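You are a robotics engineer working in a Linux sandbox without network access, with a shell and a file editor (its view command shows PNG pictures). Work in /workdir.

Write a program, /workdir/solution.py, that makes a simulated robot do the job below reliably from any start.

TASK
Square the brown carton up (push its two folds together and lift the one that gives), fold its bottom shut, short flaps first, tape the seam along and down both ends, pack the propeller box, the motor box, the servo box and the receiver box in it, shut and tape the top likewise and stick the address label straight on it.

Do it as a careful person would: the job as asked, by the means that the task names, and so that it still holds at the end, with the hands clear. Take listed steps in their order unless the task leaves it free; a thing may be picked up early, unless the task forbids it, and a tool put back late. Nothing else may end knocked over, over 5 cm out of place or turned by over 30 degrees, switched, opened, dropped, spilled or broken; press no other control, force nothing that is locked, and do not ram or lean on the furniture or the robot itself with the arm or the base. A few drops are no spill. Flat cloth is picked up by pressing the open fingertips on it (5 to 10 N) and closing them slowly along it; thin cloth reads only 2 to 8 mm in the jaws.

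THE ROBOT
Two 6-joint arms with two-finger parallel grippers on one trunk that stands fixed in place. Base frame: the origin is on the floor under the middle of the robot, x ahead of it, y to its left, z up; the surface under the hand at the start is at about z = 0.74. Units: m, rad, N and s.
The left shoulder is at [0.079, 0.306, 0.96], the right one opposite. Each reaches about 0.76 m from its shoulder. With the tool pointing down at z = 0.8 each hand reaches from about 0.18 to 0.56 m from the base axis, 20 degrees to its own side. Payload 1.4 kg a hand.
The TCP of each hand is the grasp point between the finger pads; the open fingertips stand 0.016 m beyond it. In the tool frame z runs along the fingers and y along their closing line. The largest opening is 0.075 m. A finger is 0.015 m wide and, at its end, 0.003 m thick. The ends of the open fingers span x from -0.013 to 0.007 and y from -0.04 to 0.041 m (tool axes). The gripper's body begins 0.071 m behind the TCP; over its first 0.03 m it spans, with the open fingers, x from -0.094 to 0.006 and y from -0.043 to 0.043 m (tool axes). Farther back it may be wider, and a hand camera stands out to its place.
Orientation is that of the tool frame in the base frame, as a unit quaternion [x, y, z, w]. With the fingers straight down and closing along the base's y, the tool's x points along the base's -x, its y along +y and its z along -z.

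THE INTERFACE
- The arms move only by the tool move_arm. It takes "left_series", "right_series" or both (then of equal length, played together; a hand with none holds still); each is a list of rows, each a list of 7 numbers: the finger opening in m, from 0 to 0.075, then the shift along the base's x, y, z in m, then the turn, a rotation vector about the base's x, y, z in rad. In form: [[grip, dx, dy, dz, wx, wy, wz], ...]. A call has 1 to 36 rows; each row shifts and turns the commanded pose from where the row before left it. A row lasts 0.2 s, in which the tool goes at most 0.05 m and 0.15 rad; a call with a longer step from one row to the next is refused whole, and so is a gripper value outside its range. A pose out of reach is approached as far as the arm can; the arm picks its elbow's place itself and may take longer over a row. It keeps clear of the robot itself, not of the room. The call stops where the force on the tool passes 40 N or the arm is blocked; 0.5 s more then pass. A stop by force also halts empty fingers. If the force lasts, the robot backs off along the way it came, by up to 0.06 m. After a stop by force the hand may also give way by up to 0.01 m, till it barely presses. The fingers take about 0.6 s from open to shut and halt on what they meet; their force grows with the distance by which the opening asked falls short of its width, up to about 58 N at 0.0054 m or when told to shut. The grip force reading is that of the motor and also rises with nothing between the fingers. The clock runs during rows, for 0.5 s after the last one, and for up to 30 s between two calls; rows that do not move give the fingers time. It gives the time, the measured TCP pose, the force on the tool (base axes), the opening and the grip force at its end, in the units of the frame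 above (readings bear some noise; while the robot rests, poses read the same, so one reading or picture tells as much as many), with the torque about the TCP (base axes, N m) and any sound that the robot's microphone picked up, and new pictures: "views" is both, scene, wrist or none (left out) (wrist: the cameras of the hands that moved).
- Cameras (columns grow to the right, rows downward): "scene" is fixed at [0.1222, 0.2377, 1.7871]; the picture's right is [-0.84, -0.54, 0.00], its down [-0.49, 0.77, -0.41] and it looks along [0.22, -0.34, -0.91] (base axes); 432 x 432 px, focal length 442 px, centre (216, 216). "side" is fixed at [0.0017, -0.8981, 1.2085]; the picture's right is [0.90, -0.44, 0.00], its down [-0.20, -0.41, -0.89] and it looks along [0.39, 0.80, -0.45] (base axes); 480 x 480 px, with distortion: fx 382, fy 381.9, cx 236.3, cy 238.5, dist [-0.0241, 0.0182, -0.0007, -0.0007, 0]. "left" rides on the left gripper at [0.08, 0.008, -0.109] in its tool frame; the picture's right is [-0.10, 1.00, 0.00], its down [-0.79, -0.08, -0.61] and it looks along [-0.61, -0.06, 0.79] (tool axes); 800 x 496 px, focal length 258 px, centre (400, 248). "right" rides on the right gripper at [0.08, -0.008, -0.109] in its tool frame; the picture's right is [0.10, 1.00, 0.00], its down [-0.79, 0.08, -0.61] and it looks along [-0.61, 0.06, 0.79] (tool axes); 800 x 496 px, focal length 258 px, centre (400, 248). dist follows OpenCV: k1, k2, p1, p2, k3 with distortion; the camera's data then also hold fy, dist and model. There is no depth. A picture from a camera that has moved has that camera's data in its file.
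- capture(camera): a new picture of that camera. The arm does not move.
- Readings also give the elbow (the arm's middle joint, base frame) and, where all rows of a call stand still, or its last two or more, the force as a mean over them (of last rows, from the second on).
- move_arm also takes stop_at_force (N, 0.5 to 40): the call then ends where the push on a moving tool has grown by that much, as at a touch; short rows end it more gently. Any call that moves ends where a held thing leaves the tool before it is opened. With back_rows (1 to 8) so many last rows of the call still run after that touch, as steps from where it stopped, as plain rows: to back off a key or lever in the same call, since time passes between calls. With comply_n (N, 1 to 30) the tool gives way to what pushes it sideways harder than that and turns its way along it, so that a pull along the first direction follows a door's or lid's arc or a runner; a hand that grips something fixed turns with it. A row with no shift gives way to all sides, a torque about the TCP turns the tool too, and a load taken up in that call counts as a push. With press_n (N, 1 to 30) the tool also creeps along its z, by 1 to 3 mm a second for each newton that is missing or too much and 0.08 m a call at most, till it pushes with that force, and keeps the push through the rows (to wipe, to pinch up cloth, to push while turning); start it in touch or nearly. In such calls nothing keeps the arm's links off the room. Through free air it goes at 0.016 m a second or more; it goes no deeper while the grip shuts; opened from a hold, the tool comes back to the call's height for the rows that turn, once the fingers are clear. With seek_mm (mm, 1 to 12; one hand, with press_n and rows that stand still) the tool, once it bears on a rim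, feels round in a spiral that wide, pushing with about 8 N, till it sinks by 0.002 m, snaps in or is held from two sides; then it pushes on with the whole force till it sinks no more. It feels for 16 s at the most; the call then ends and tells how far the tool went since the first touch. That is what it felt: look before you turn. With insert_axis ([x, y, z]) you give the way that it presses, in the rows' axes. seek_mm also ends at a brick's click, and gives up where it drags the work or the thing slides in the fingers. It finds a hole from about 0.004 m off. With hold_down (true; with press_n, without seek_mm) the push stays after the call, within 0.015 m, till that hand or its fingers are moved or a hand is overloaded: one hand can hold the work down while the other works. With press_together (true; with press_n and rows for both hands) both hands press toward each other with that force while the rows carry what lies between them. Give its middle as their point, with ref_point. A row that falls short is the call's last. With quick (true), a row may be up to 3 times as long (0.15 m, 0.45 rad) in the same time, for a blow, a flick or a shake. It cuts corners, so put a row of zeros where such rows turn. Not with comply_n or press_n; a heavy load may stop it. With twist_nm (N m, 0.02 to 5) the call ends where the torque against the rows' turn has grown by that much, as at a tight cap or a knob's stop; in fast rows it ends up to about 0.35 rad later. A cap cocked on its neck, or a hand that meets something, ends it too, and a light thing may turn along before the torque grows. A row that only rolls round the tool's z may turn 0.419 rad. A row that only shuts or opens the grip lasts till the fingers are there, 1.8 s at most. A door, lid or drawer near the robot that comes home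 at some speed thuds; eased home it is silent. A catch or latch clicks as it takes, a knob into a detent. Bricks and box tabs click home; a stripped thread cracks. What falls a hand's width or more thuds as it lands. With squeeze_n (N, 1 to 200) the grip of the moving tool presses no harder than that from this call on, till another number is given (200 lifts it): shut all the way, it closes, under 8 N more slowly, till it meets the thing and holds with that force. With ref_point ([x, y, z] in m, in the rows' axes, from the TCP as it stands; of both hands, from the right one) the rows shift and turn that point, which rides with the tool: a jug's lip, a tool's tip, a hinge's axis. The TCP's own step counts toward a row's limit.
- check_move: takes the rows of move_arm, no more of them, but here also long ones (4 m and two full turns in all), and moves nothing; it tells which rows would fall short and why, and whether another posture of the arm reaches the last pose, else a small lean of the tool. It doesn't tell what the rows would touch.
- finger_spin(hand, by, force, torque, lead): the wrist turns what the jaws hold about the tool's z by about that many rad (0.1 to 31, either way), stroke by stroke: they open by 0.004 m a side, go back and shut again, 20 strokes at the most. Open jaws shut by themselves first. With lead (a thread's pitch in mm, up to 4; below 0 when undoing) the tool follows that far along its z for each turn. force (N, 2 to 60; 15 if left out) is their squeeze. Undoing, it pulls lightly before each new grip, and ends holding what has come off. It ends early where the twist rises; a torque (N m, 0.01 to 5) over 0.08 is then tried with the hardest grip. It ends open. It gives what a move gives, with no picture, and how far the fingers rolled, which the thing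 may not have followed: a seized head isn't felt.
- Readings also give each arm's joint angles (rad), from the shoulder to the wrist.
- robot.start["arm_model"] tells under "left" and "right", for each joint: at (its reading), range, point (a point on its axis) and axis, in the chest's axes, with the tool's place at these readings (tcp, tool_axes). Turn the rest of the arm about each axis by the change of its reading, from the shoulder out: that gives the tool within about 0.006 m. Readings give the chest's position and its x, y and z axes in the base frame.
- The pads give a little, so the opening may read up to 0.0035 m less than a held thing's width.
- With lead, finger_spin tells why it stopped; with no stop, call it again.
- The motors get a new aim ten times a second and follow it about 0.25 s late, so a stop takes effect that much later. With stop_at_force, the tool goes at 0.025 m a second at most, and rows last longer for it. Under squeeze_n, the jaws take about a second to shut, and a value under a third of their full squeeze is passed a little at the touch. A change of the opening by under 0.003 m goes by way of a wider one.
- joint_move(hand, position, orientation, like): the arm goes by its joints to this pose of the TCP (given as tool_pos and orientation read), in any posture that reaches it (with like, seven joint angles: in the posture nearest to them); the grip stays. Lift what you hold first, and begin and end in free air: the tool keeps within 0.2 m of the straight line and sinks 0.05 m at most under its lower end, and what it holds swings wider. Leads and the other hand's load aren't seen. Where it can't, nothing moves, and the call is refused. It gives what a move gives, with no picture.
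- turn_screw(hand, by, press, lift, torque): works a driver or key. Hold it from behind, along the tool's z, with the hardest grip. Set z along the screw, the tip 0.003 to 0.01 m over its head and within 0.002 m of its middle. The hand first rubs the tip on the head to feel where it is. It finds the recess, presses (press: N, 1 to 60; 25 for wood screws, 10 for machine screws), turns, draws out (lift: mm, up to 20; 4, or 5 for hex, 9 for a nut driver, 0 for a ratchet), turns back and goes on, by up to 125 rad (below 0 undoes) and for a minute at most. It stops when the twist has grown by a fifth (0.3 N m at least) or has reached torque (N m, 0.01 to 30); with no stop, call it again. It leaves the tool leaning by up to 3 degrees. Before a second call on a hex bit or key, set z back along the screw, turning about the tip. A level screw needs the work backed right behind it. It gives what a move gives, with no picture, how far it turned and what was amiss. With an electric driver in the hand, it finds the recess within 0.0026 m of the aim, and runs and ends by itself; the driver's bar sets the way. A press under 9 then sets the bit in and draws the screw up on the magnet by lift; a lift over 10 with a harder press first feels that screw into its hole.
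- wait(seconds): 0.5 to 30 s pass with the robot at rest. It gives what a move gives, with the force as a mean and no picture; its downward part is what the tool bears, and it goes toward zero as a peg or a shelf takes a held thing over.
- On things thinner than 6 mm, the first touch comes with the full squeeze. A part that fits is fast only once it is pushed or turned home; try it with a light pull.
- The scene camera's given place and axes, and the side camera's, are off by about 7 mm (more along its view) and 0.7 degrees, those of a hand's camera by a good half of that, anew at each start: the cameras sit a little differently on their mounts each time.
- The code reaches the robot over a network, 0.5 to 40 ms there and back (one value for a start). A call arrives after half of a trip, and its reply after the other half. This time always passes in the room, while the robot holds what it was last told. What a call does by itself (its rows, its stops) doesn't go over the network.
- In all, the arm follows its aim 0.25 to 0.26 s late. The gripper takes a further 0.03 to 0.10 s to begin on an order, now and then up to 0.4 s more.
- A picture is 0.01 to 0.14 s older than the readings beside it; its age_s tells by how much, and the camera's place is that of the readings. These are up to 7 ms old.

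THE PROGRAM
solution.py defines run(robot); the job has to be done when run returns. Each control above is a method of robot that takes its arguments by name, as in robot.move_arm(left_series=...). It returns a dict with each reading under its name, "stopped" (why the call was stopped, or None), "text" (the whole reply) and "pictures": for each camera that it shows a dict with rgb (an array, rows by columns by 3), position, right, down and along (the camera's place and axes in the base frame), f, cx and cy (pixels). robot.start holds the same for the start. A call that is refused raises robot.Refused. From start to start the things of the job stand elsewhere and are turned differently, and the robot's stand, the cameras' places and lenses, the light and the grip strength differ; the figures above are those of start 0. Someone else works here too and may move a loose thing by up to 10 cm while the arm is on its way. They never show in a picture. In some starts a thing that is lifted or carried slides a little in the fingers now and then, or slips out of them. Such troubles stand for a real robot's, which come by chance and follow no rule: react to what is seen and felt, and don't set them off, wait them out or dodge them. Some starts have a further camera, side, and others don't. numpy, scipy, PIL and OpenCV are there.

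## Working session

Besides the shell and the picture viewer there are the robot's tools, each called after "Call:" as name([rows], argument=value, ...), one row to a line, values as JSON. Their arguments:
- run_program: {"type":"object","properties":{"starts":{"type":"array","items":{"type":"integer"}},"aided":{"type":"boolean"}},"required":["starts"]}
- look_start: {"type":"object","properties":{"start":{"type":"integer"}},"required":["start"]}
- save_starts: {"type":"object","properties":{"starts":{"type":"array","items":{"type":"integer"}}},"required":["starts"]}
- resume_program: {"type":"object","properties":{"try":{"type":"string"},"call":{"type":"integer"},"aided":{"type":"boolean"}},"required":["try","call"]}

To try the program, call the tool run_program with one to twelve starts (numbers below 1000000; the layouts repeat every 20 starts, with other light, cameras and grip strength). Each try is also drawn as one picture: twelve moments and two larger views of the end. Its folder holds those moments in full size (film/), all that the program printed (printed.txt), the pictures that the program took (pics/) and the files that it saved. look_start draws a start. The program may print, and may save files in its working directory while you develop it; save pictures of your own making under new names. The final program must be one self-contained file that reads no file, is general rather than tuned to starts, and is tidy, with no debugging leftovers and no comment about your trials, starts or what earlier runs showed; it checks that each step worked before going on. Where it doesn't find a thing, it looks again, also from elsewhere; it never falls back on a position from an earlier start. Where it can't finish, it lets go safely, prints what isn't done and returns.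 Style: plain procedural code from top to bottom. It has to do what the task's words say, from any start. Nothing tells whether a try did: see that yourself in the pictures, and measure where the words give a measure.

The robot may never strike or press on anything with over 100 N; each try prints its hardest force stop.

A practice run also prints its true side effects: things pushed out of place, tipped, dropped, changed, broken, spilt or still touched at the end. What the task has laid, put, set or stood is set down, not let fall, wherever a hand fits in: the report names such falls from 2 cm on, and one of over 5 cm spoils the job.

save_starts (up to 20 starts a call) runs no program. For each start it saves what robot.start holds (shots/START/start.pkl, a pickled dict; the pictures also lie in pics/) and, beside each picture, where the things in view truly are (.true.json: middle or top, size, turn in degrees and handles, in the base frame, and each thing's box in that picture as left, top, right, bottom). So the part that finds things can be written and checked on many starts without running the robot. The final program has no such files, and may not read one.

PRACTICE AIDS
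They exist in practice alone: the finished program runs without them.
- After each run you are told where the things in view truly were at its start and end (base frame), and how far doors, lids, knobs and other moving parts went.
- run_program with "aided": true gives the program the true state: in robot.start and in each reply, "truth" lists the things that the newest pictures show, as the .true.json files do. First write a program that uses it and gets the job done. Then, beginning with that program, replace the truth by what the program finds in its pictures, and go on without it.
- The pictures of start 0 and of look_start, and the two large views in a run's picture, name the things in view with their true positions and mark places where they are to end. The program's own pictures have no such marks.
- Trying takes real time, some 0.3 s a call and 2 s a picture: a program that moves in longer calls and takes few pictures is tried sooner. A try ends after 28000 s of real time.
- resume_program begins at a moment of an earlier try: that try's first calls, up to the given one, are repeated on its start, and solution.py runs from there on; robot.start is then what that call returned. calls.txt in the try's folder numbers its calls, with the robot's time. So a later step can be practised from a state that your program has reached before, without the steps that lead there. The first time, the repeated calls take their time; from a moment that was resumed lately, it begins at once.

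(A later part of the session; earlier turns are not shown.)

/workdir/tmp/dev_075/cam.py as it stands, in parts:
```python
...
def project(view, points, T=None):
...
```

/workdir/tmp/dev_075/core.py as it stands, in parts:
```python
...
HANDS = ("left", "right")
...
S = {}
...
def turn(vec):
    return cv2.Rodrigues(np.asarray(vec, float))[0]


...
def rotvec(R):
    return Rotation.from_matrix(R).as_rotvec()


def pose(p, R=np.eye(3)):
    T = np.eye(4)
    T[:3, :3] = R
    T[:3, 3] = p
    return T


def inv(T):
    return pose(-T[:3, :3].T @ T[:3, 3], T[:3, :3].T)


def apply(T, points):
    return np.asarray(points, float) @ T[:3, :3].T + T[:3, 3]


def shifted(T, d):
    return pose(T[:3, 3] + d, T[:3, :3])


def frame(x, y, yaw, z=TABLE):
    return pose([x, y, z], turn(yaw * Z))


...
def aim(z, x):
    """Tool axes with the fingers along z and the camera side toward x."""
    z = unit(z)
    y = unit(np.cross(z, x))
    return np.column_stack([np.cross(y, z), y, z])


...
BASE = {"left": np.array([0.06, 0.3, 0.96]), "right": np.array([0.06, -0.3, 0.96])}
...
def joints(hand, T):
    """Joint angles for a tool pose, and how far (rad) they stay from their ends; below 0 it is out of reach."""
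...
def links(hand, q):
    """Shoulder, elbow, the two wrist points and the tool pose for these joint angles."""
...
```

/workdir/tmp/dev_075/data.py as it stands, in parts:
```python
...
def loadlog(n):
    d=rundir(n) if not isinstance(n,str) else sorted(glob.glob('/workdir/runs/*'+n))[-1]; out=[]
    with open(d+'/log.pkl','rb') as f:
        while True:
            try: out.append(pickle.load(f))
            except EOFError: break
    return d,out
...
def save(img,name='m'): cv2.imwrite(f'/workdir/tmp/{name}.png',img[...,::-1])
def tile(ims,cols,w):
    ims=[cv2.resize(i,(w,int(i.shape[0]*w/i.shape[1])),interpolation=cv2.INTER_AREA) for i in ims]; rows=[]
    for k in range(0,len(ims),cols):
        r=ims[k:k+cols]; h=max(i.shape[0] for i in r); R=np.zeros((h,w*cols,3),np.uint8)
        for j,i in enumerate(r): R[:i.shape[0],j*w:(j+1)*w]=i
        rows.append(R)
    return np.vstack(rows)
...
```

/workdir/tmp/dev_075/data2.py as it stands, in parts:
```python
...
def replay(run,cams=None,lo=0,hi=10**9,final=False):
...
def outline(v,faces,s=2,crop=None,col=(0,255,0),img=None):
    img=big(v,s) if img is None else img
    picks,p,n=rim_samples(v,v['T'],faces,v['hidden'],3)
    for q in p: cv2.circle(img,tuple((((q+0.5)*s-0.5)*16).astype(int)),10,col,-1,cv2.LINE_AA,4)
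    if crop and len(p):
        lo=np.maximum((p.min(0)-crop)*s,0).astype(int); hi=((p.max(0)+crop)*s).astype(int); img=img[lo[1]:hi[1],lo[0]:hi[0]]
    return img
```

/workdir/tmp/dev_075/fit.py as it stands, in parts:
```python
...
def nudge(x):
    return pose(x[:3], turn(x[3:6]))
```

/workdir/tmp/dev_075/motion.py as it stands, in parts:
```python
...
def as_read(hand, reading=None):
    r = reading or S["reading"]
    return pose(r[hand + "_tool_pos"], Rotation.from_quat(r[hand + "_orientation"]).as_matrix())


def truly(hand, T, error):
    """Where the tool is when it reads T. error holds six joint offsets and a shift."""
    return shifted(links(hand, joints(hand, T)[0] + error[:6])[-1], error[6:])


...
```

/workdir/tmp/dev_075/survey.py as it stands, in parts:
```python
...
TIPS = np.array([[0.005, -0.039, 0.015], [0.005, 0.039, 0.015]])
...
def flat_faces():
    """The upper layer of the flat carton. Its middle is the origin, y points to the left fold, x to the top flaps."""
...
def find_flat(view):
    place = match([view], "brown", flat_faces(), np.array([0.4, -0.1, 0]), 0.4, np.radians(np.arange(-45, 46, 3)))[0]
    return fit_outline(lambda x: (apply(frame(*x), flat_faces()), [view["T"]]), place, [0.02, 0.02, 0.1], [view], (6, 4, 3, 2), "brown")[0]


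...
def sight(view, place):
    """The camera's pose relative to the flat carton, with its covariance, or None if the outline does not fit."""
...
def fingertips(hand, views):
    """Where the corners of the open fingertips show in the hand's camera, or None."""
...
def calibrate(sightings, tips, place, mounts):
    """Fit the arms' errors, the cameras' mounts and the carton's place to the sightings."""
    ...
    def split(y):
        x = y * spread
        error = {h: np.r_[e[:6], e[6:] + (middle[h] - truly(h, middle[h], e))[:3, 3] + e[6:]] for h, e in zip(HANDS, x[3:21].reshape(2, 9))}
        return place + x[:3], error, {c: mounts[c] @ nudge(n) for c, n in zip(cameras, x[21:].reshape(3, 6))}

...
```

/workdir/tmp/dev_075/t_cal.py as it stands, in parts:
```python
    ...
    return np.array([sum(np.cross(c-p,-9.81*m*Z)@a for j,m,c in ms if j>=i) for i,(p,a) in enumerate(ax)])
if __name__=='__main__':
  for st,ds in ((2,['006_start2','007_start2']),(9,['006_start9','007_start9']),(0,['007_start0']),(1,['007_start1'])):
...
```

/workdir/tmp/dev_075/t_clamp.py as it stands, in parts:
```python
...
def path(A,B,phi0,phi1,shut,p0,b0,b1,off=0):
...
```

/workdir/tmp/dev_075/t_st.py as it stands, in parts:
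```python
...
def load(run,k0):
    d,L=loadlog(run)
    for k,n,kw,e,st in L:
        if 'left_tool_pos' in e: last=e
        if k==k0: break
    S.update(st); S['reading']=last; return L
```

View /workdir/tmp/m.png

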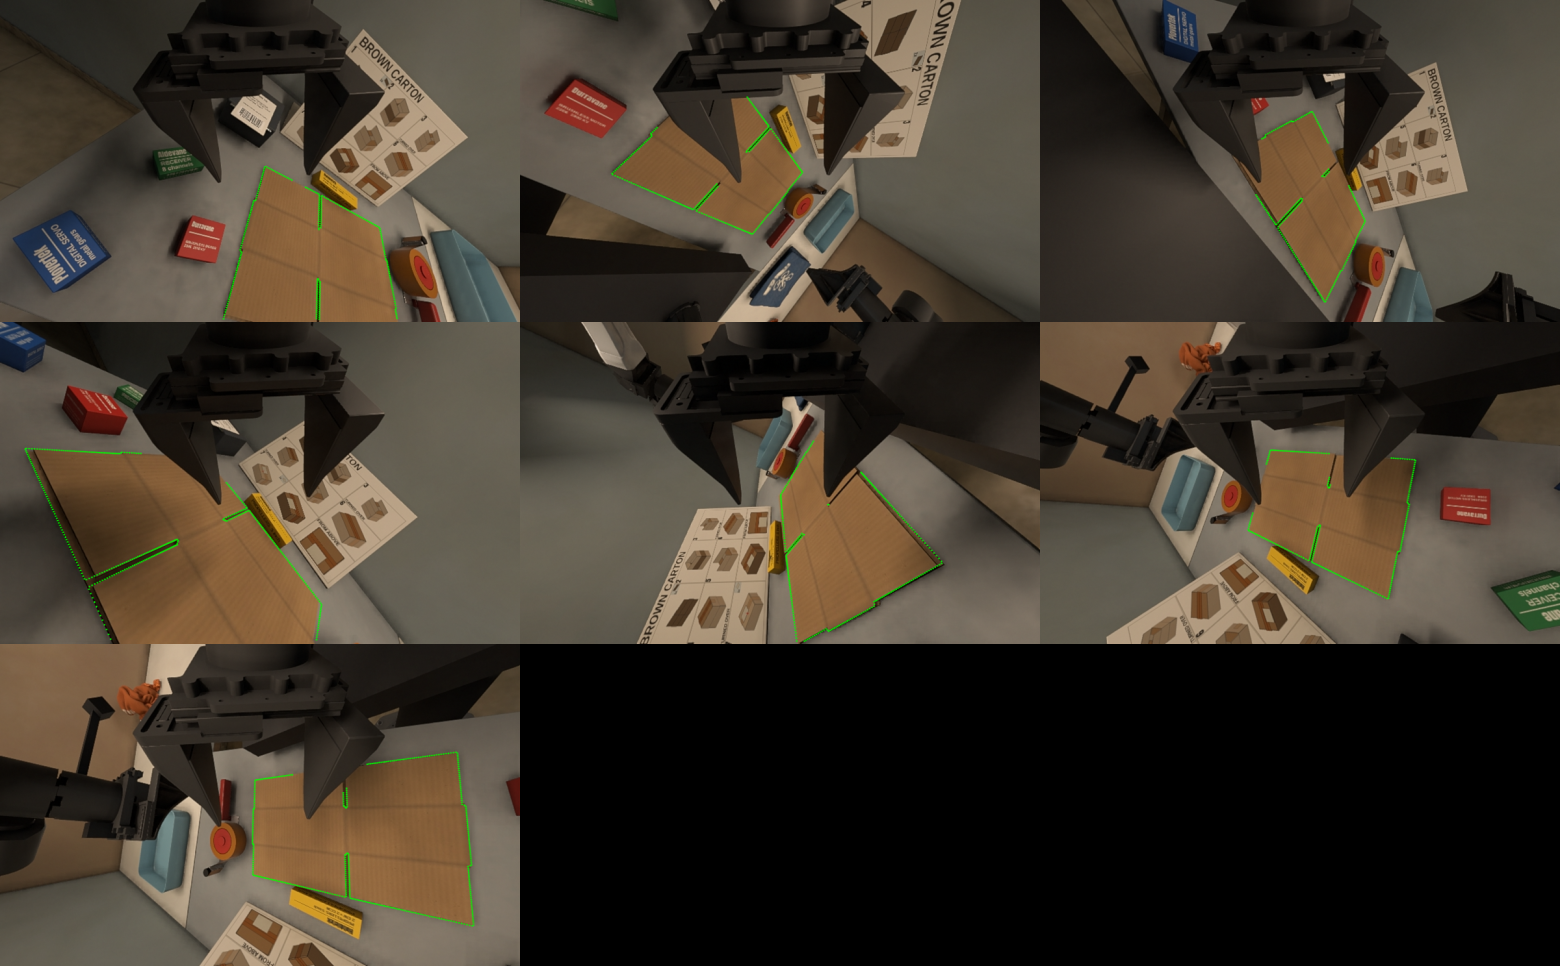

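```bash
cd /workdir/dev; cat > t_sv4.py <<'E'
from data2 import *
np.set_printoptions(precision=2,suppress=True,linewidth=200)
sightings,tips,guess,mounts=pickle.load(open('/workdir/tmp/sv.pkl','rb'))
S['mount']=dict(mounts); 
place,mis=calibrate(sightings,tips,guess,mounts)
for (c,read,T,C),m in zip(sightings,mis):
    if c not in HANDS: continue
    true=frame(*place)@T@inv(S['mount'][c]); q=joints(c,read)[0]
    model=truly(c,read,S['error'][c])
    print(c,round(m,1),'q',q,'dq',np.degrees(joints(c,true)[0]-q),'dp',(true[:3,3]-model[:3,3])*1000,'dr(tool)',np.degrees(rotvec(model[:3,:3].T@true[:3,:3])))
E
python3 t_sv4.py; python3 t_sv3.py 075_start114 77 111 | tail -1; python3 t_sv4.py | grep left; python3 - <<'E'
import sys; sys.path.insert(0,'/workdir/dev')
from data2 import *
np.set_printoptions(precision=3,suppress=True,linewidth=200)
d,L=loadlog('075_start114')
for k,name,kw,e,st in L[:42]:
    if 'left_tool_pos' in e and name=='move_arm' and 'left_series' in kw:
        S['reading']=e; print(k,np.array(e['left_joint angles']),joints('left',as_read('left'))[0])
print([e.get('text','')[:400] for k,name,kw,e,st in L if k==11])
E
```

```text
left 1.5 q [-0.52  0.61  1.32  1.05 -0.49 -0.76] dq [ 0.21 -4.74  7.26 -7.07  0.4  -3.08] dp [1.05 1.04 2.  ] dr(tool) [-0.56  0.15  0.82]
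left 11.1 q [-0.52  1.31  0.35  1.43 -1.28 -1.13] dq [ -0.17 -17.    24.03 -20.05   2.56  -6.05] dp [ 7.52 -6.61 37.03] dr(tool) [ 1.46 -3.02  5.87]
left 9.9 q [-0.99  0.17  2.08  0.21 -0.26 -1.81] dq [ -1.44 -10.24  13.62 -10.29  -0.39  -4.34] dp [-19.39  25.32  -1.07] dr(tool) [0.78 1.84 1.53]
left 3.2 q [-1.23  0.88  1.07  0.61  0.51 -1.72] dq [-1.83 -2.4   4.87 -5.52  0.72 -7.  ] dp [-1.05 -5.6  -4.62] dr(tool) [-1.42  0.15 -0.14]
left 2.1 q [-1.44  0.45  1.98 -0.01  0.84  0.86] dq [-2.84 -0.03  4.55 -8.94  3.03 -7.37] dp [  0.44  -0.69 -10.65] dr(tool) [-1.2   0.01 -0.89]
left 2.6 q [-1.11  0.51  1.29  0.78  0.24  1.8 ] dq [-2.18 -2.01  1.82 -3.46  1.78 -7.84] dp [ 0.26 -8.19  4.17] dr(tool) [ 1.24  0.22 -1.26]
left 7.1 q [-1.24  1.09  0.36  1.09  0.31  1.9 ] dq [-2.05 -5.14  5.17 -6.17  0.99 -6.32] dp [ -0.78 -13.32  25.05] dr(tool) [-1.28 -0.14 -0.63]
right 0.6 q [-0.91  0.2   1.95  1.26  0.5  -1.09] dq [ 1.68  0.19  0.87  0.52 -0.9   3.42] dp [ 0.94 -0.45 -2.59] dr(tool) [-0.05  0.11  0.08]
right 1.9 q [ 0.08 -0.2   2.44  0.55 -0.01 -1.97] dq [ 0.33  1.01 -0.24  2.01 -0.56  2.23] dp [-4.14 -1.42 -1.95] dr(tool) [-0.04 -1.    0.34]
right 0.8 q [ 1.18  0.79  1.41  1.33 -0.71 -1.46] dq [-0.89  1.92 -2.78  2.3  -1.46  0.69] dp [ 2.71  0.83 -1.24] dr(tool) [ 0.16 -0.24  0.37]
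right 1.5 q [ 1.41 -0.24  2.38  1.32 -0.82 -1.11] dq [-2.51  1.23 -1.68  0.88 -2.23 -1.91] dp [2.83 0.79 4.64] dr(tool) [-0.37  0.23 -0.45]
right 0.5 q [-1.03 -0.57  2.42  0.99  1.02  1.12] dq [ 2.79 -0.89  1.3  -1.81 -2.13  6.08] dp [ 0.17 -1.38 -1.07] dr(tool) [ 0.2   0.15 -0.06]
right 3.9 q [-0.22 -1.01  2.52  0.9   0.01  1.81] dq [ 1.52  4.57 -2.21  1.43  0.26  2.41] dp [3.   2.91 5.87] dr(tool) [ 2.08  2.13 -0.34]
right 0.4 q [ 0.66 -0.17  2.39  0.62 -0.49  1.67] dq [ 0.32  2.06 -1.36  2.15 -1.52  2.14] dp [-0.96 -0.01 -0.01] dr(tool) [ 0.22 -0.1   0.07]
right 2.0 q [ 0.35  0.39  1.27  1.3  -0.21  1.76] dq [ 0.05 -0.24  0.01  0.85 -1.21  1.29] dp [-2.32 -2.88  5.4 ] dr(tool) [-1.65  0.51  0.07]
075_start114 [77, 79, 81, 83, 85, 87, 89, 91, 93, 96, 98, 100, 102, 104, 106, 108, 110] [ 0.29  1.01 13.55 10.21  2.    2.26  1.57  7.51 13.84  1.81  1.67  1.73  1.11  1.35  1.29  1.56  0.81] [-0.16  0.23  0.08 -5.01 -0.07 -4.66] [-16.85  11.62   0.95]
left 1.0 q [-0.52  0.54  1.46  0.91 -0.49 -0.83] dq [ 0.18 -3.28  4.95 -5.84 -0.29 -3.35] dp [ 3.13 -0.68  0.55] dr(tool) [-0.18  0.29  0.78]
left 13.5 q [-0.53  1.35  0.3   1.46 -1.28 -1.14] dq [ -0.07 -16.85  22.99 -19.11   1.51  -5.16] dp [ 7.15 -4.8  42.41] dr(tool) [ 1.83 -2.35  7.37]
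left 10.2 q [-0.99  0.18  2.07  0.21 -0.25 -1.79] dq [-0.64 -9.74 13.41 -9.96 -1.54 -3.43] dp [-17.36  27.3   -4.31] dr(tool) [0.86 2.15 1.98]
left 2.0 q [-1.24  0.87  1.08  0.59  0.52 -1.74] dq [-1.45 -2.96  5.84 -6.24  0.14 -6.38] dp [-0.1  -2.37 -3.66] dr(tool) [-0.78  0.41 -0.16]
left 2.3 q [-1.45  0.45  2.   -0.04  0.85  0.83] dq [ -2.7    0.24   5.29 -10.17   2.93  -6.33] dp [  0.59   0.8  -14.68] dr(tool) [-1.72 -0.2  -0.49]
left 1.6 q [-1.1   0.51  1.31  0.76  0.23  1.81] dq [-2.36 -3.51  4.53 -5.14  1.9  -7.13] dp [-4.18 -2.59  3.64] dr(tool) [ 0.21  0.62 -0.61]
left 7.5 q [-1.24  1.11  0.32  1.08  0.31  1.91] dq [ -2.17  -8.62  12.49 -10.2    0.94  -5.86] dp [-4.76 -8.55 24.43] dr(tool) [-2.04  0.18 -0.25]
left 13.8 q [-0.86  0.43  2.01 -0.25 -0.43  1.74] dq [ 0.06 -2.23  6.72 -1.59 -0.27 -2.83] dp [ -7.9   18.92 -36.12] dr(tool) [ 6.79 -0.72 -1.5 ]
2 [-0.478 -0.087  0.     1.894  1.218  1.522 -0.449] [ 0.477 -0.084  1.89   1.219 -0.049  0.448]
5 [0.548 0.592 0.    1.353 0.949 1.089 0.841] [-0.547  0.594  1.351  0.95  -0.483 -0.841]
7 [1.258 0.962 0.    0.785 1.03  1.953 1.335] [-1.258  0.961  0.786  1.029  0.382 -1.334]
9 [0.799 1.285 0.    0.276 1.501 0.908 1.831] [-0.799  1.275  0.294  1.491 -0.663 -1.83 ]
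11 [0.988 0.243 0.    1.976 0.244 1.346 1.822] [-0.987  0.241  1.978  0.242 -0.224 -1.821]
14 [0.988 0.243 0.    1.976 0.26  1.346 1.822] [-0.986  0.241  1.977  0.26  -0.226 -1.82 ]
15 [0.988 0.243 0.    1.97  0.26  1.346 1.822] [-0.986  0.241  1.971  0.261 -0.226 -1.821]
16 [0.976 0.12  0.    1.887 0.464 1.337 1.817] [-0.973  0.119  1.888  0.464 -0.236 -1.815]
20 [-0.401 -0.084  0.     1.888  1.257  1.532 -0.414] [ 0.402 -0.082  1.885  1.259 -0.039  0.412]
24 [-0.407 -0.072  0.     1.871  1.276  1.525 -0.454] [ 0.407 -0.07   1.869  1.277 -0.045  0.454]
27 [0.518 0.604 0.    1.328 1.047 1.086 0.757] [-0.518  0.605  1.325  1.048 -0.486 -0.757]
29 [0.524 1.312 0.    0.356 1.435 0.29  1.129] [-0.524  1.314  0.352  1.434 -1.281 -1.129]
31 [0.995 0.168 0.    2.08  0.208 1.312 1.808] [-0.993  0.168  2.08   0.209 -0.258 -1.807]
33 [1.23  0.883 0.    1.065 0.609 2.08  1.721] [-1.23   0.881  1.069  0.608  0.51  -1.722]
35 [ 1.44   0.447  0.     1.983 -0.012  2.412 -0.859] [-1.441  0.448  1.979 -0.008  0.842  0.857]
37 [ 1.105  0.506  0.     1.292  0.784  1.81  -1.806] [-1.106  0.505  1.293  0.784  0.24   1.805]
39 [ 1.239  1.084  0.     0.363  1.087  1.876 -1.908] [-1.241  1.085  0.361  1.089  0.307  1.904]
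41 [ 0.86   0.405  0.     2.021 -0.25   1.127 -1.721] [-0.861  0.402  2.022 -0.249 -0.443  1.72 ]
['t: 20.0\nleft_tool_pos: [0.2506, -0.1324, 0.9472]\nleft_orientation: [-0.345, 0.872, -0.345, -0.049]\nleft_force: [-1.8, 2.5, 0.3]\nleft_moment: [-0.02, -0.06, 0.01]\nleft_finger_gap: 0.075\nleft_grip_force: 0.1\nleft_joint angles: [0.988, 0.243, 0.0, 1.976, 0.244, 1.346, 1.822]\nleft_elbow: [0.1056, 0.233, 1.2161]\nright_tool_pos: [0.2653, -0.5006, 0.9777]\nright_orientation: [0.004, 0.998, 0.0, 0.069]\nrig']
```

```bash
cd /workdir/dev; cat > t_sv5.py <<'E'
from data2 import *
np.set_printoptions(precision=1,suppress=True,linewidth=200)
sightings,tips,guess,mounts=pickle.load(open('/workdir/tmp/sv.pkl','rb'))
S['mount']=dict(mounts); 
place,mis=calibrate(sightings,tips,guess,mounts)
print(place*100, 'mount', [(inv(mounts[c])@S['mount'][c])[:3,3]*1000 for c in HANDS],[np.degrees(rotvec((inv(mounts[c])@S['mount'][c])[:3,:3])) for c in HANDS])
for (c,read,T,C),m in zip(sightings,mis):
    if c not in HANDS: continue
    true=frame(*place)@T@inv(S['mount'][c]); q=joints(c,read)[0]
    print(c,round(m,1),'q',np.degrees(q),'tcp',read[:3,3]*100,'raw dp',(true[:3,3]-read[:3,3])*1000,'dr(tool)',np.degrees(rotvec(read[:3,:3].T@true[:3,:3])),'dr(base)',np.degrees(rotvec(true[:3,:3]@read[:3,:3].T)))
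E
python3 t_sv5.py; ls t_*.py | tr '\n' ' '; ls ../tmp/*.pkl
```

```text
[ 35.8 -28.2  -9.9] mount [array([ 2.9,  0.2, -2. ]), array([-1.7,  3.3, -0.1])] [array([0.3, 0.5, 0.1]), array([ 0.1, -0.1,  0.1])]
left 1.0 q [-30.1  30.7  83.5  51.9 -28.3 -47.7] tcp [37.2 -0.5 93.5] raw dp [ 1.4 -1.7  4. ] dr(tool) [ 3.  -2.3 -1.5] dr(base) [-2.2 -1.7  2.9]
left 13.5 q [-30.4  77.1  17.1  83.4 -73.5 -65.2] tcp [ 41.4 -10.6  97.8] raw dp [-2.   0.2 41.9] dr(tool) [ 2.9 -2.8  7.2] dr(base) [-3.  -7.6  1.7]
left 10.2 q [ -56.9   10.1  118.8   11.9  -14.2 -102.8] tcp [ 23.3 -11.8  94.5] raw dp [-25.8  25.1  10.4] dr(tool) [ 5.3  3.4 -1.3] dr(base) [-6.4 -0.1  0.8]
left 2.0 q [-71.   49.9  62.1  33.9  29.9 -99.6] tcp [ 30.1 -26.5  89.9] raw dp [-12.1  -8.8   9.8] dr(tool) [ 3.3  1.5 -7. ] dr(base) [-7.2  0.9  3.1]
left 2.3 q [-83.2  25.9 114.5  -2.5  48.7  47.3] tcp [ 25.6 -10.2  90.9] raw dp [-17.9   0.8 -11.2] dr(tool) [-3.9 -2.5 -8.6] dr(base) [-9.5 -0.2  2.3]
left 1.6 q [-63.3  29.1  75.   43.3  13.4 103.5] tcp [ 37.1 -13.8 100.4] raw dp [-16.1  -3.   11.9] dr(tool) [-4.3  1.3 -6.3] dr(base) [-6.3 -0.4  4.4]
left 7.5 q [-71.1  63.7  18.5  62.2  17.5 109.3] tcp [ 35.  -26.8  99.9] raw dp [-18.6  -8.5  33.1] dr(tool) [-6.4  1.4 -6.2] dr(base) [-8.6  0.1  2.8]
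left 13.8 q [-49.1  24.9 115.4 -14.1 -24.9  99.6] tcp [ 38.7 -12.4  91.2] raw dp [-19.8  23.  -22.9] dr(tool) [ 2.6 -0.6 -4.1] dr(base) [1.7 4.3 1.4]
right 1.8 q [ -9.4 -46.5 140.9  56.7   0.1 -81.2] tcp [ 23.8 -37.4  96.9] raw dp [-5.8  2.6 -9.8] dr(tool) [-2.3  0.8  3.3] dr(base) [ 1.6  2.2 -3.1]
right 1.7 q [  58.4  -49.5  161.    32.5  -35.1 -105. ] tcp [ 27.  -20.9  95.4] raw dp [  3.3 -11.5  -5.8] dr(tool) [-1.8  0.2  1.2] dr(base) [-0.3  0.9 -1.9]
right 1.7 q [ 68.6  47.   78.4  75.5 -41.6 -83.9] tcp [33.3  0.4 89.1] raw dp [11.6  0.2  2.4] dr(tool) [-1.   1.9  0.7] dr(base) [-1.1 -1.9 -0.6]
right 1.1 q [-45.7  15.7 108.4  76.6  16.7  12.1] tcp [ 24.4 -40.8  92.6] raw dp [ 0.5 12.9  1.9] dr(tool) [1.2 2.1 3.3] dr(base) [ 1.2  3.3 -2.1]
right 1.4 q [-51.4 -41.1 157.   41.4  55.7  78.6] tcp [ 27.2 -30.5  98.1] raw dp [ 4.3 10.3 -7.5] dr(tool) [ 2.3 -1.3  3.4] dr(base) [ 2.2  3.6 -0.9]
right 1.3 q [ 34.  -53.5 139.2  48.2  -7.8 106.2] tcp [ 24.2 -15.4 103.5] raw dp [  4.9  -0.1 -10.4] dr(tool) [ 2.3 -0.8  1.3] dr(base) [-0.4  2.4 -1.3]
right 1.6 q [ 59.7  -0.4 122.9  55.4 -19.5 108.1] tcp [21.5 -6.6 89.8] raw dp [10.8 -5.6 -6.9] dr(tool) [ 1.8 -3.1  0.5] dr(base) [-3.2 -0.8 -1.5]
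right 0.8 q [ 20.8  23.4  71.4  75.8 -12.1 102.1] tcp [ 45.3 -14.2 100.1] raw dp [-2.5 -2.6 -0.6] dr(tool) [ 1.3 -1.5  1.5] dr(base) [-1.3  0.8 -1.9]
t_1.py t_2.py t_arms.py t_box.py t_cal.py t_cal3.py t_cal4.py t_cal5.py t_cal6.py t_cfit.py t_cfit2.py t_clamp.py t_climb.py t_col.py t_col2.py t_flap.py t_flat.py t_fold.py t_fric.py t_gun.py t_gun2.py t_gun3.py t_gunfit.py t_h2.py t_hold.py t_hold2.py t_hold3.py t_hyp.py t_lab.py t_lay.py t_leaf.py t_leaf2.py t_leaf3.py t_log.py t_long.py t_map.py t_pack.py t_piv.py t_pose.py t_pose2.py t_pose3.py t_pose4.py t_prop.py t_roll.py t_roll2.py t_see.py t_short.py t_short2.py t_st.py t_sv.py t_sv2.py t_sv3.py t_sv4.py t_sv5.py t_tab.py t_tape.py t_tint.py t_top.py t_tum.py t_tum2.py t_vp.py t_work.py t_x.py t_y.py t_y2.py t_z.py ../tmp/S.pkl
../tmp/cal.pkl
../tmp/cal2.pkl
../tmp/h1.pkl
../tmp/h2.pkl
../tmp/leaf.pkl
../tmp/sight_006_start2.pkl
../tmp/sight_006_start9.pkl
../tmp/sight_007_start0.pkl
../tmp/sight_007_start1.pkl
../tmp/sight_007_start2.pkl
../tmp/sight_007_start9.pkl
../tmp/sv.pkl
```

```bash
cd /workdir/dev; mkdir -p ../tmp/sv; cat > t_sv6.py <<'E'
from data2 import *
import sys,os
for run in sys.argv[1:]:
    d,L=loadlog(run); S.update(L[0][4]); mounts=dict(S['mount']); 
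    groups=[(1,40)] if run!='075_start114' else [(26,61),(77,111)]
    sightings=[]; own={h:[] for h in HANDS}; place=None
    for lo,hi in groups:
      for v in replay(run,('scene','left','right'),lo,hi):
        c=v['camera']
        if c=='scene':
            if place is None: v['T']=mounts['scene']; place=find_flat(v); sightings=[sight(v,place)]
            continue
        own[c].append(v); f=sight(v,place)
        if f: sightings.append(f)
    S['mount']=dict(mounts)
    tips={h:fingertips(h,own[h]) for h in HANDS}
    tips={h:t and ({k:x for k,x in t[0].items() if not isinstance(x,np.ndarray) or x.size<100},t[1]) for h,t in tips.items()}
    pickle.dump((sightings,tips,place,mounts),open(f'/workdir/tmp/sv/{run}.pkl','wb')); print(run,len(sightings),flush=True)
E
cat cam.py; R=$(ls ../runs | grep -E '^07[345]_'); echo $R | wc -w; A=$(echo $R | tr ' ' '\n' | awk 'NR%2'); B=$(echo $R | tr ' ' '\n' | awk 'NR%2==0'); (OMP_NUM_THREADS=1 python3 t_sv6.py $A > ../tmp/d1.txt 2>&1 &  OMP_NUM_THREADS=1 python3 t_sv6.py $B > ../tmp/d2.txt 2>&1; wait); cat ../tmp/d1.txt ../tmp/d2.txt | tr '\n' ';'
```

```text
from core import *


def view_of(picture):
    """A picture with its camera's pose as a matrix."""
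    R = np.column_stack([picture["right"], picture["down"], picture["along"]])
    u, _, vt = np.linalg.svd(R)
    return dict(rgb=picture["rgb"], smooth=cv2.GaussianBlur(picture["rgb"].astype(np.float32), (0, 0), 0.6), T=pose(picture["position"], u @ vt),
                f=picture["f"], fy=picture.get("fy", picture["f"]), c=np.array([picture["cx"], picture["cy"]]) - 0.5, dist=picture.get("dist"))


def project(view, points, T=None):
    T = view["T"] if T is None else T
    p = (np.asarray(points, float) - T[:3, 3]) @ T[:3, :3]
    n = p[..., :2] / np.maximum(p[..., 2:], 0.005)
    if view["dist"] is not None:
        r2 = np.minimum((n ** 2).sum(-1, keepdims=True), 2)
        n = n * (1 + view["dist"][0] * r2 + view["dist"][1] * r2 * r2)
    return n * [view["f"], view["fy"]] + view["c"]


def on_plane(view, pixels, height):
    n = (np.asarray(pixels, float) - view["c"]) / [view["f"], view["fy"]]
    rays = np.concatenate([n, np.ones(n.shape[:-1] + (1,))], -1) @ view["T"][:3, :3].T
    return view["T"][:3, 3] + rays * ((height - view["T"][2, 3]) / np.minimum(rays[..., 2:], -1e-3))


def sample(image, pixels):
    p = np.asarray(pixels, np.float32)
    flat = p.reshape(-1, p.shape[-2], 2) if p.ndim > 2 else p[None]
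    out = cv2.remap(image, flat[..., 0], flat[..., 1], cv2.INTER_LINEAR, borderMode=cv2.BORDER_REPLICATE)
    return out.reshape(p.shape[:-1] + image.shape[2:])
36
073_start80 17;073_start84 17;073_start88 17;073_start93 17;073_start96 17;073_start98 17;074_start100 17;074_start102 17;074_start104 16;074_start106 17;074_start108 15;074_start110 17;075_start112 17;075_start114 30;075_start116 16;075_start118 16;075_start120 17;075_start131 17;073_start83 17;073_start87 17;073_start90 17;073_start95 17;073_start97 17;073_start99 17;074_start101 17;074_start103 17;074_start105 17;074_start107 17;074_start109 17;074_start111 17;075_start113 17;075_start115 17;075_start117 17;075_start119 17;075_start124 17;075_start138 15;
```

```bash
cd /workdir/dev; cat > t_sv7.py <<'E'
from data2 import *
import sys
np.set_printoptions(precision=1,suppress=True,linewidth=200)
def gravity(h,q):
    # torque of a rough mass model about each joint
    def U(q):
        s,e,f,sec,T=links(h,q); return 9.81*(1.5*(s+e)[2]/2+1.0*(e+f)[2]/2+0.45*f[2]+0.45*sec[2]+0.9*apply(T,(-0.035,0,-0.11))[2])
    return np.array([-(U(q+1e-4*e)-U(q))/1e-4 for e in np.eye(6)])
QM=np.array([0,0.3,1.7,0.9,0,0])
def model(kind):
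    sp=[0.015,0.015,0.02,0.045,0.03,0.05,0.005,0.005,0.005]; parts={}
    for k,s in (('gain',[0.015,0.015,0.015,0.03,0.03,0.02]),('sag',[0.003,0.003,0.015,0.03,0.03]),('tool',[0.005]*3+[0.02]*3),('sin',[0.01]*6+[0.02]*6),('sign',[0.01]*5),('tilt',[0.01]*2)):
        if k in kind: parts[k]=slice(len(sp),len(sp)+len(s)); sp=sp+s
    def true(h,q,g,e):
        dq=e[:6].copy()
        if 'gain' in parts: dq+=e[parts['gain']]*(q-QM)
        if 'sag' in parts: dq[1:]+=e[parts['sag']]*g[1:]
        if 'sign' in parts: dq[1:]+=e[parts['sign']]*np.tanh(g[1:]/0.05)
        if 'sin' in parts: a=e[parts['sin']].reshape(6,2); dq+=a[:,0]*np.sin(2*q)+a[:,1]*np.cos(2*q)
        T=links(h,q+dq)[-1]
        if 'tool' in parts: T=T@nudge(e[parts['tool']])
        if 'tilt' in parts: T=pose(BASE[h],turn(np.r_[e[parts['tilt']],0]))@pose(-BASE[h])@T
        return T
    return np.array(sp),true
def fit(run,kind):
    sightings,tips,place,mounts=pickle.load(open(f'/workdir/tmp/sv/{run}.pkl','rb'))
    sp,true=model(kind); n=len(sp); cameras=(*HANDS,'scene')
    spread=np.r_[[0.1,0.1,0.3],sp,sp,([0.004]*3+[0.007]*3)*2,[0.008]*3+[0.012]*3]
    slack=np.diag([0.0012]*3+[0.005]*3)**2
    whiten=[np.linalg.inv(np.linalg.cholesky(C+slack*(c in HANDS))) for c,_,_,C in sightings]
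    Q=[joints(c,r)[0] if c in HANDS else None for c,r,_,_ in sightings]; G=[gravity(s[0],q) if q is not None else None for s,q in zip(sightings,Q)]
    mid={h:pose([0.33,BASE[h][1]/2,0.87],aim(-Z,-X)) for h in HANDS}; qm={h:joints(h,mid[h])[0] for h in HANDS}; gm={h:gravity(h,qm[h]) for h in HANDS}
    def misses(y):
        x=y*spread; at=place+x[:3]; E=dict(zip(HANDS,x[3:3+2*n].reshape(2,n))); M={c:mounts[c]@nudge(v) for c,v in zip(cameras,x[3+2*n:].reshape(3,6))}
        sh={h:E[h][6:9]+(mid[h]-true(h,qm[h],gm[h],E[h]))[:3,3] for h in HANDS}; out=[]
        for (c,read,T,_),W,q,g in zip(sightings,whiten,Q,G):
            D=inv(frame(*at)@T)@(shifted(true(c,q,g,E[c]),sh[c])@M[c] if c in HANDS else M[c]); out.append(W@np.r_[D[:3,3],rotvec(D[:3,:3])])
        out+=[(project(t[0],TIPS,M[h])-t[1]).ravel()/1.2 for h,t in tips.items() if t]
        return np.concatenate(out+[y])
    y=np.zeros(len(spread)); m=6*len(sightings)
    for step in range(5):
        r=misses(y)
        if step<2: J=np.column_stack([(misses(y+1e-3*e)-r)/1e-3 for e in np.eye(len(y))])
        mis=np.sqrt((r[:m].reshape(-1,6)**2).mean(1)); w=np.ones(len(r)); w[:m]=np.repeat(1/np.sqrt(1+(step>0)*(mis/4)**4),6)
        y-=np.linalg.lstsq(J*w[:,None],r*w,rcond=None)[0]
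    r=misses(y); A=J*w[:,None]; H=np.linalg.inv(A.T@A); loo=[]
    for i in range(len(sightings)):
        s=slice(6*i,6*i+6); P=A[s]@H@A[s].T; loo.append(np.sqrt((np.linalg.solve(np.eye(6)-P,r[s])**2).mean()))
    return np.array([l for l,s in zip(loo,sightings) if s[0] in HANDS]),(y*spread)[3:3+2*n].reshape(2,n),[s[0] for s in sightings if s[0] in HANDS]
if __name__=='__main__':
    runs=sorted(f[17:-4].strip('/') for f in glob.glob('/workdir/tmp/sv/*.pkl')); runs=[r.split('/')[-1] for r in sorted(glob.glob('/workdir/tmp/sv/*.pkl'))]; runs=[r[:-4] for r in runs]
    for kind in sys.argv[1:]:
        out={r:fit(r,kind.split('+')) for r in runs}; allv=np.concatenate([o[0] for r,o in out.items() if '114' not in r])
        print(kind,'loo median %.2f p90 %.2f p97 %.2f'%tuple(np.percentile(allv,[50,90,97])),'114:',out['075_start114'][0][[c=='left' for c in out['075_start114'][2]]],flush=True)
        if kind=='none': print([(r[4:],np.sort(o[0])[-3:]) for r,o in out.items() if np.sort(o[0])[-2]>4])
        else:
            E=np.vstack([o[1] for r,o in out.items()]); print('   mean',E.mean(0)[9:]*1000,'sd',E.std(0)[9:]*1000,'114',out['075_start114'][1][0]*1000)
E
(OMP_NUM_THREADS=1 python3 t_sv7.py none gain sag sign > ../tmp/d1.txt 2>&1 &  OMP_NUM_THREADS=1 python3 t_sv7.py tool sin tilt > ../tmp/d2.txt 2>&1; wait); cat ../tmp/d1.txt ../tmp/d2.txt
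```

```text
none loo median 1.52 p90 2.66 p97 3.47 114: [ 3.7  9.8  8.5  5.1  2.9  2.9  4.7  2.2 11.4  8.2  3.3  2.6  4.6]
[('start84', array([4.5, 4.8, 5.3])), ('start98', array([ 2.8, 10.3, 33.8])), ('start108', array([3.8, 4.3, 4.4])), ('start114', array([ 8.5,  9.8, 11.4]))]
gain loo median 1.52 p90 2.74 p97 3.84 114: [ 2.   4.3 10.6  6.9  3.1  2.   2.3  1.8  5.2 10.1  2.8  1.5  3.1]
   mean [-0.1 -1.3 -1.4 -7.7 -1.3 -1.7] sd [ 5.1  9.9  8.2  9.1 10.6  3.1] 114 [  18.5  -17.5   63.  -108.8   -2.9  -60.1   -2.2   -0.4   -6.3   23.7  -47.3   19.7   19.2   -2.2  -19.7]
sag loo median 1.48 p90 2.67 p97 3.56 114: [3.3 6.7 9.8 6.3 2.3 2.5 1.6 1.6 7.7 9.3 2.6 2.  1.8]
   mean [0.  0.2 7.7 1.2 9.7] sd [ 1.1  2.1  8.2 21.3 19.7] 114 [   4.8   23.4   31.  -136.9   -9.4  -63.8   -2.5   -3.8   -6.5   -7.4    8.2   22.6   52.6   75.4]
sign loo median 1.49 p90 2.63 p97 3.51 114: [ 3.   8.6  8.7  5.8  2.4  2.8  3.8  2.  10.   8.5  3.2  2.6  3.7]
   mean [1.9 1.2 3.2 0.9 3. ] sd [4.9 2.6 3.5 5.7 5.1] 114 [   3.8  -66.1   67.7 -103.2   -0.7  -59.5   -2.1   -5.4   -4.7  -29.4   16.9   12.2   19.7   12.3]
tool loo median 1.58 p90 2.75 p97 3.65 114: [ 2.7 10.4  8.5  4.9  2.1  2.7  3.4  2.1 12.2  8.2  2.9  2.5  3.3]
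   mean [ 1.3  0.2 -1.8  0.4 -0.1  0.9] sd [1.2 1.4 3.  4.9 4.2 6.7] 114 [  -5.5 -110.1   73.5  -59.5    1.9  -68.2   -0.6   -6.7   -3.5   -0.4    7.1  -20.5   -8.9    6.9  -15.7]
sin loo median 1.79 p90 3.25 p97 4.67 114: [ 2.   2.8 10.   6.3  2.7  2.8  1.5  1.8  3.6  9.7  3.   2.2  2.1]
   mean [-0.6 -0.8  3.5  1.9  0.8 -0.7  1.8  5.5 -0.5  2.2  0.5  0.7] sd [ 4.5  4.1 10.3  6.7  5.9  4.9 12.4  7.6  8.   6.1  6.6  8.6] 114 [   1.5  -73.    12.3 -124.5    3.8  -71.8   -0.4   -0.1    0.3    3.7    9.    75.4   16.4  -16.4  -10.3   43.5   24.9   -5.9   -7.8  -18.1   27.1]
tilt loo median 1.39 p90 2.59 p97 3.53 114: [ 3.8  9.3  8.1  5.1  2.8  3.   4.5  2.4 10.7  7.8  3.2  2.8  4.5]
   mean [ 7.4 -5. ] sd [5.1 7.1] 114 [ -1.6 -92.7  64.7 -88.2  -6.7 -63.8  -3.7  -4.2  -4.1  14.1   0.9]
```

```bash
cd /workdir/dev; cat > t_sv8.py <<'E'
from data2 import *
np.set_printoptions(precision=2,suppress=True,linewidth=200)
sightings,tips,guess,mounts=pickle.load(open('/workdir/tmp/sv/075_start114.pkl','rb'))
S['mount']=dict(mounts); place,mis=calibrate(sightings,tips,guess,mounts); err,mt=dict(S['error']),dict(S['mount']); print(mis)
ims=[]
for v in replay('075_start114',('left',),30,42):
    if v['k'] not in (30,32,40,42): continue
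    T=inv(frame(*place))@truly('left',v['read'],err['left'])@mt['left']
    img=outline(dict(v,T=T,hidden=0*v['hidden']),flat_faces(),2,col=(255,0,255))
    f=sight(v,place)
    if f: img=outline(dict(v,T=f[2]),flat_faces(),2,crop=30,img=img)
    ims.append(img[::-1,::-1])
save(tile(ims,2,700))
E
python3 t_sv8.py
```

```text
[ 0.32  2.46  9.47  9.04  5.25  3.37  3.32  3.63  0.85  1.81  0.97  1.88  0.71  3.7   0.81  1.75  1.48 11.21  8.76  3.92  2.98  3.5   2.26  2.09  1.44  1.35  0.97  1.36  1.54  1.2 ]
```

View /workdir/tmp/m.png

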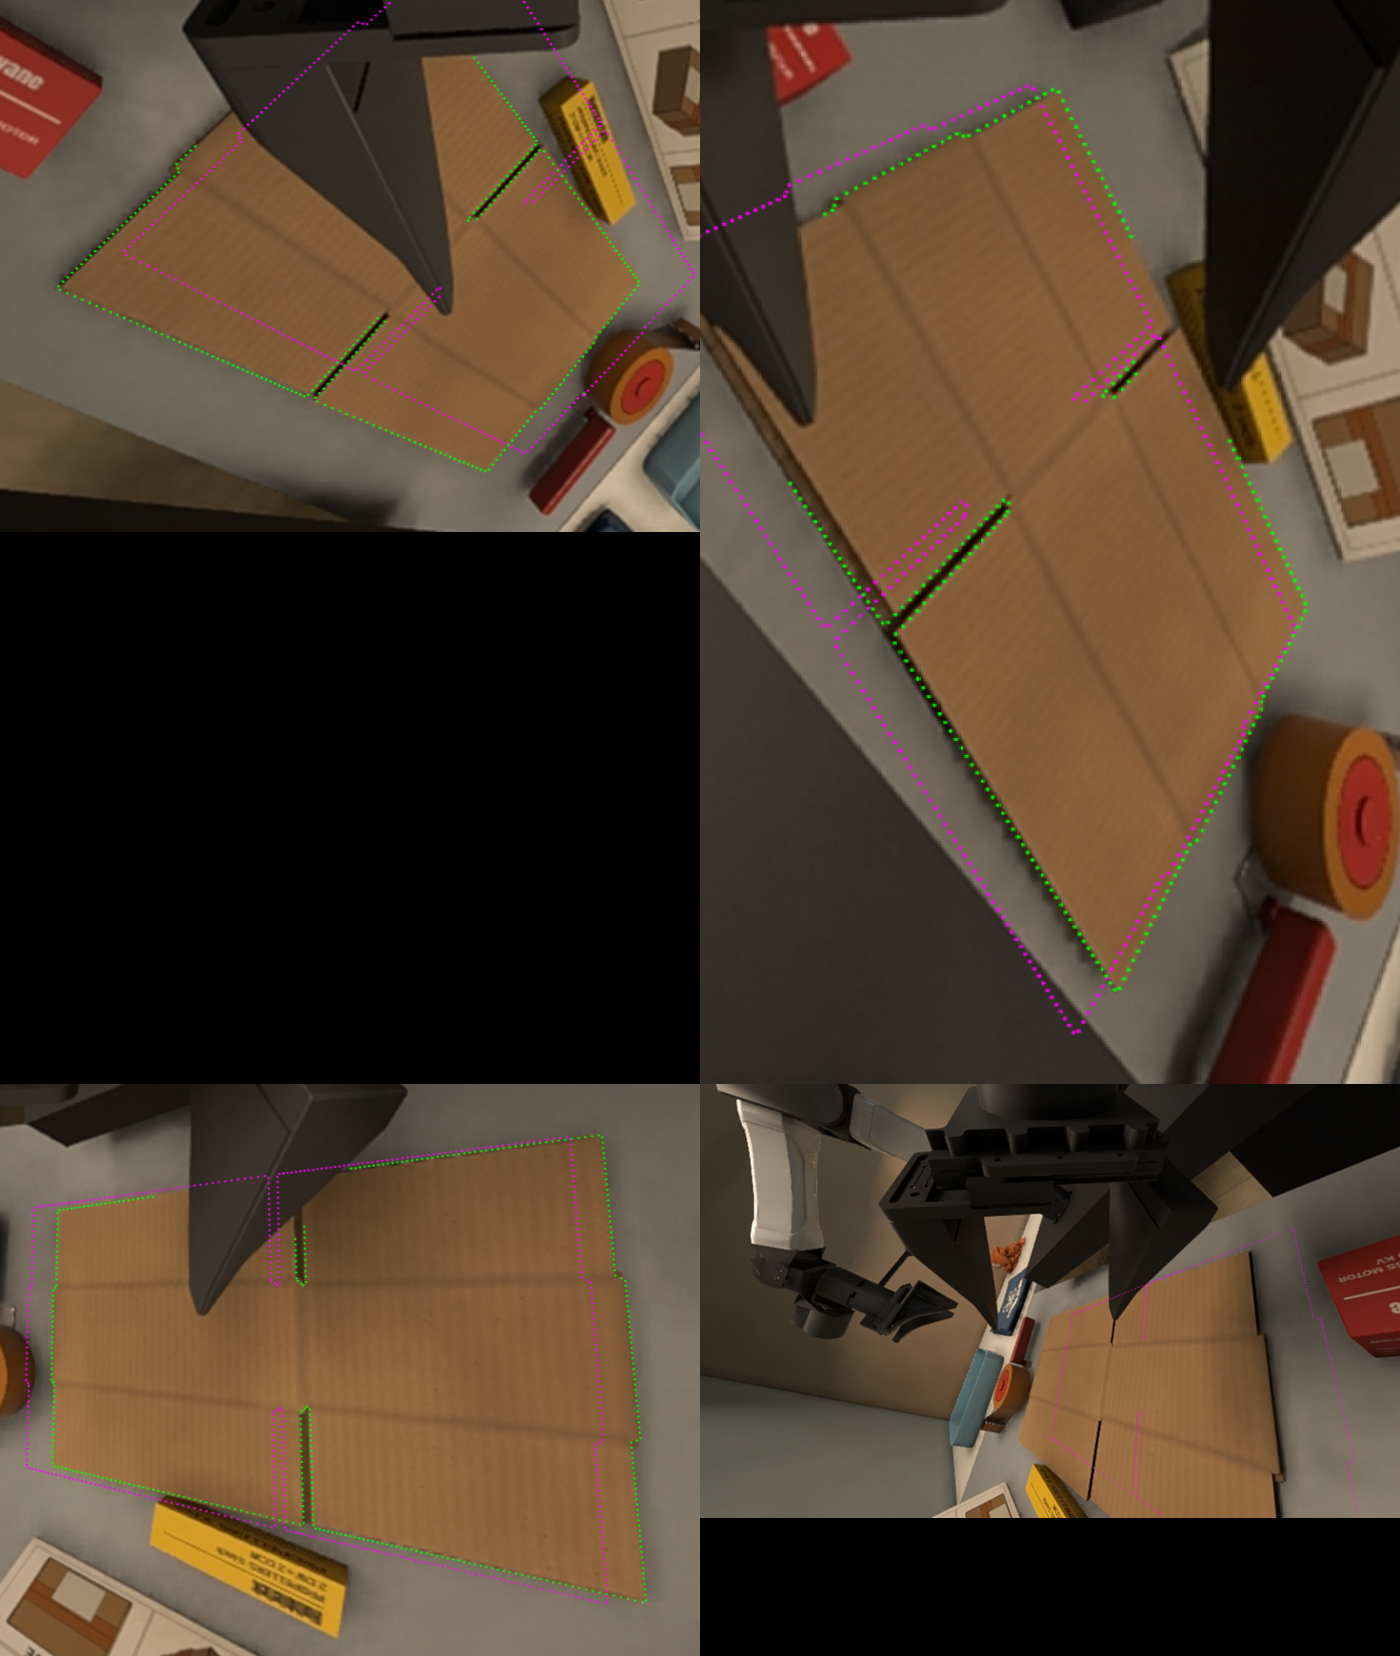

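```bash
cd /workdir/dev; cat > t_sv9.py <<'E'
from t_sv7 import *
from scipy.optimize import least_squares
sightings,tips,guess,mounts=pickle.load(open('/workdir/tmp/sv/075_start114.pkl','rb'))
S['mount']=dict(mounts); place,mis=calibrate([s for s in sightings if s[0]!='left'],tips,guess,mounts)
h='left'; SS=[s for s in sightings if s[0]==h]+[pickle.load(open('/workdir/tmp/sv.pkl','rb'))[0][8]]
slack=np.diag([0.0012]*3+[0.005]*3)**2
for kind in ('none','gain','sag','tool','sin','sign','tilt','gain+sag'):
    sp,true=model(kind.split('+')); sp=sp*8; n=len(sp); spread=np.r_[sp,[0.004]*3+[0.007]*3]
    Q=[joints(h,s[1])[0] for s in SS]; G=[gravity(h,q) for q in Q]
    def misses(y):
        x=y*spread; M=mounts[h]@nudge(x[n:]); out=[]
        for (c,read,T,C),q,g in zip(SS,Q,G):
            D=inv(frame(*place)@T)@shifted(true(h,q,g,x[:n]),x[6:9])@M; out.append(np.linalg.solve(np.linalg.cholesky(C+slack),np.r_[D[:3,3],rotvec(D[:3,:3])]))
        return np.concatenate(out+[(project(tips[h][0],TIPS,M)-tips[h][1]).ravel()/1.2,y])
    y=least_squares(misses,np.zeros(len(spread)),max_nfev=15).x; r=misses(y)
    print(kind,np.sqrt((r[:6*len(SS)].reshape(-1,6)**2).mean(1)),'\n   ',y*spread*1000)
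E
python3 t_sv9.py
```

```text
none [ 4.8  6.9  5.8  4.6  3.8  3.6  3.   4.   8.   5.4  3.2  3.2  3.  14.1] 
    [  22.8 -153.3  156.5 -105.1  -24.   -54.5  -11.5  -20.6  -25.2    3.6    5.8  -10.4    6.9    5.8    1.9]
gain [3.7 4.1 7.  6.3 5.1 2.2 1.7 3.  5.  6.4 4.4 1.9 2.1 8.4] 
    [  33.5  -87.8  109.3 -118.6  -13.9  -67.8  -11.8   -4.5   -5.7   28.   -13.8   12.   -47.9   -6.9  -15.1    4.3    0.5   -2.4    8.5    1.2   -3.2]
sag [4.6 4.  6.9 6.  3.7 2.7 2.  3.5 4.9 6.3 3.4 2.3 2.2 9.9] 
    [  20.   -43.3   78.6 -200.6  -26.1  -55.4  -16.6   -9.3    0.8   -4.6    9.6   94.2   74.8  309.8    3.6    2.5   -5.6   20.7   11.8   -4.4]
tool [ 4.7  6.8  6.   5.1  3.3  3.3  2.3  3.8  8.   5.6  2.7  2.9  2.4 13.3] 
    [  23.1 -191.6  181.1  -88.3  -26.1  -47.6   -0.8  -36.3  -43.4   -0.2    2.1  -27.8   -5.9    7.4   -9.1    3.9   -0.6   -0.4    0.3    1.9    0.1]
sin [2.7 1.  4.3 1.8 5.1 3.2 1.9 1.8 1.  4.3 4.4 2.6 1.5 5.6] 
    [ -32.5 -303.9   36.2   34.6   26.9  -95.8    4.    -6.8  -45.7  -23.2   29.3  199.7  -18.3  -40.7  -12.3  -19.3   36.2   10.8  -24.9  -30.7  -10.7    4.5    3.     1.    14.2   12.1  -10.9]
sign [ 4.1  5.1  6.   5.4  3.8  3.3  3.2  3.6  5.9  5.6  3.5  3.1  3.3 12.6] 
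    [  16.5  -93.8  112.5 -178.9  -20.6  -58.4  -10.3  -17.3  -16.6  -41.7   28.1   89.2    7.1   32.     3.9    2.8   -9.3    5.1    9.2   -3.9]
tilt [ 4.2  5.   4.8  4.2  4.2  2.8  3.3  3.1  6.2  4.5  3.7  2.4  3.2 15. ] 
    [  31.7 -229.5  165.  -114.   -54.5  -67.   -12.   -19.5  -19.5   87.8    7.2    4.1    7.7   -9.6   20.1    7.7   -3.1]
gain+sag [2.7 2.1 3.7 4.2 4.  2.4 1.5 1.4 1.4 3.5 3.6 1.5 1.7 6.4] 
    [  20.3 -775.8  200.6   18.8   10.6  -78.1   -1.9   -5.   -42.1   39.6 -305.2  126.     9.5  -17.3    5.3   67.6  -29.3   51.6   -2.3  437.7    4.8    2.2    0.2   15.7    7.4  -10.7]
```

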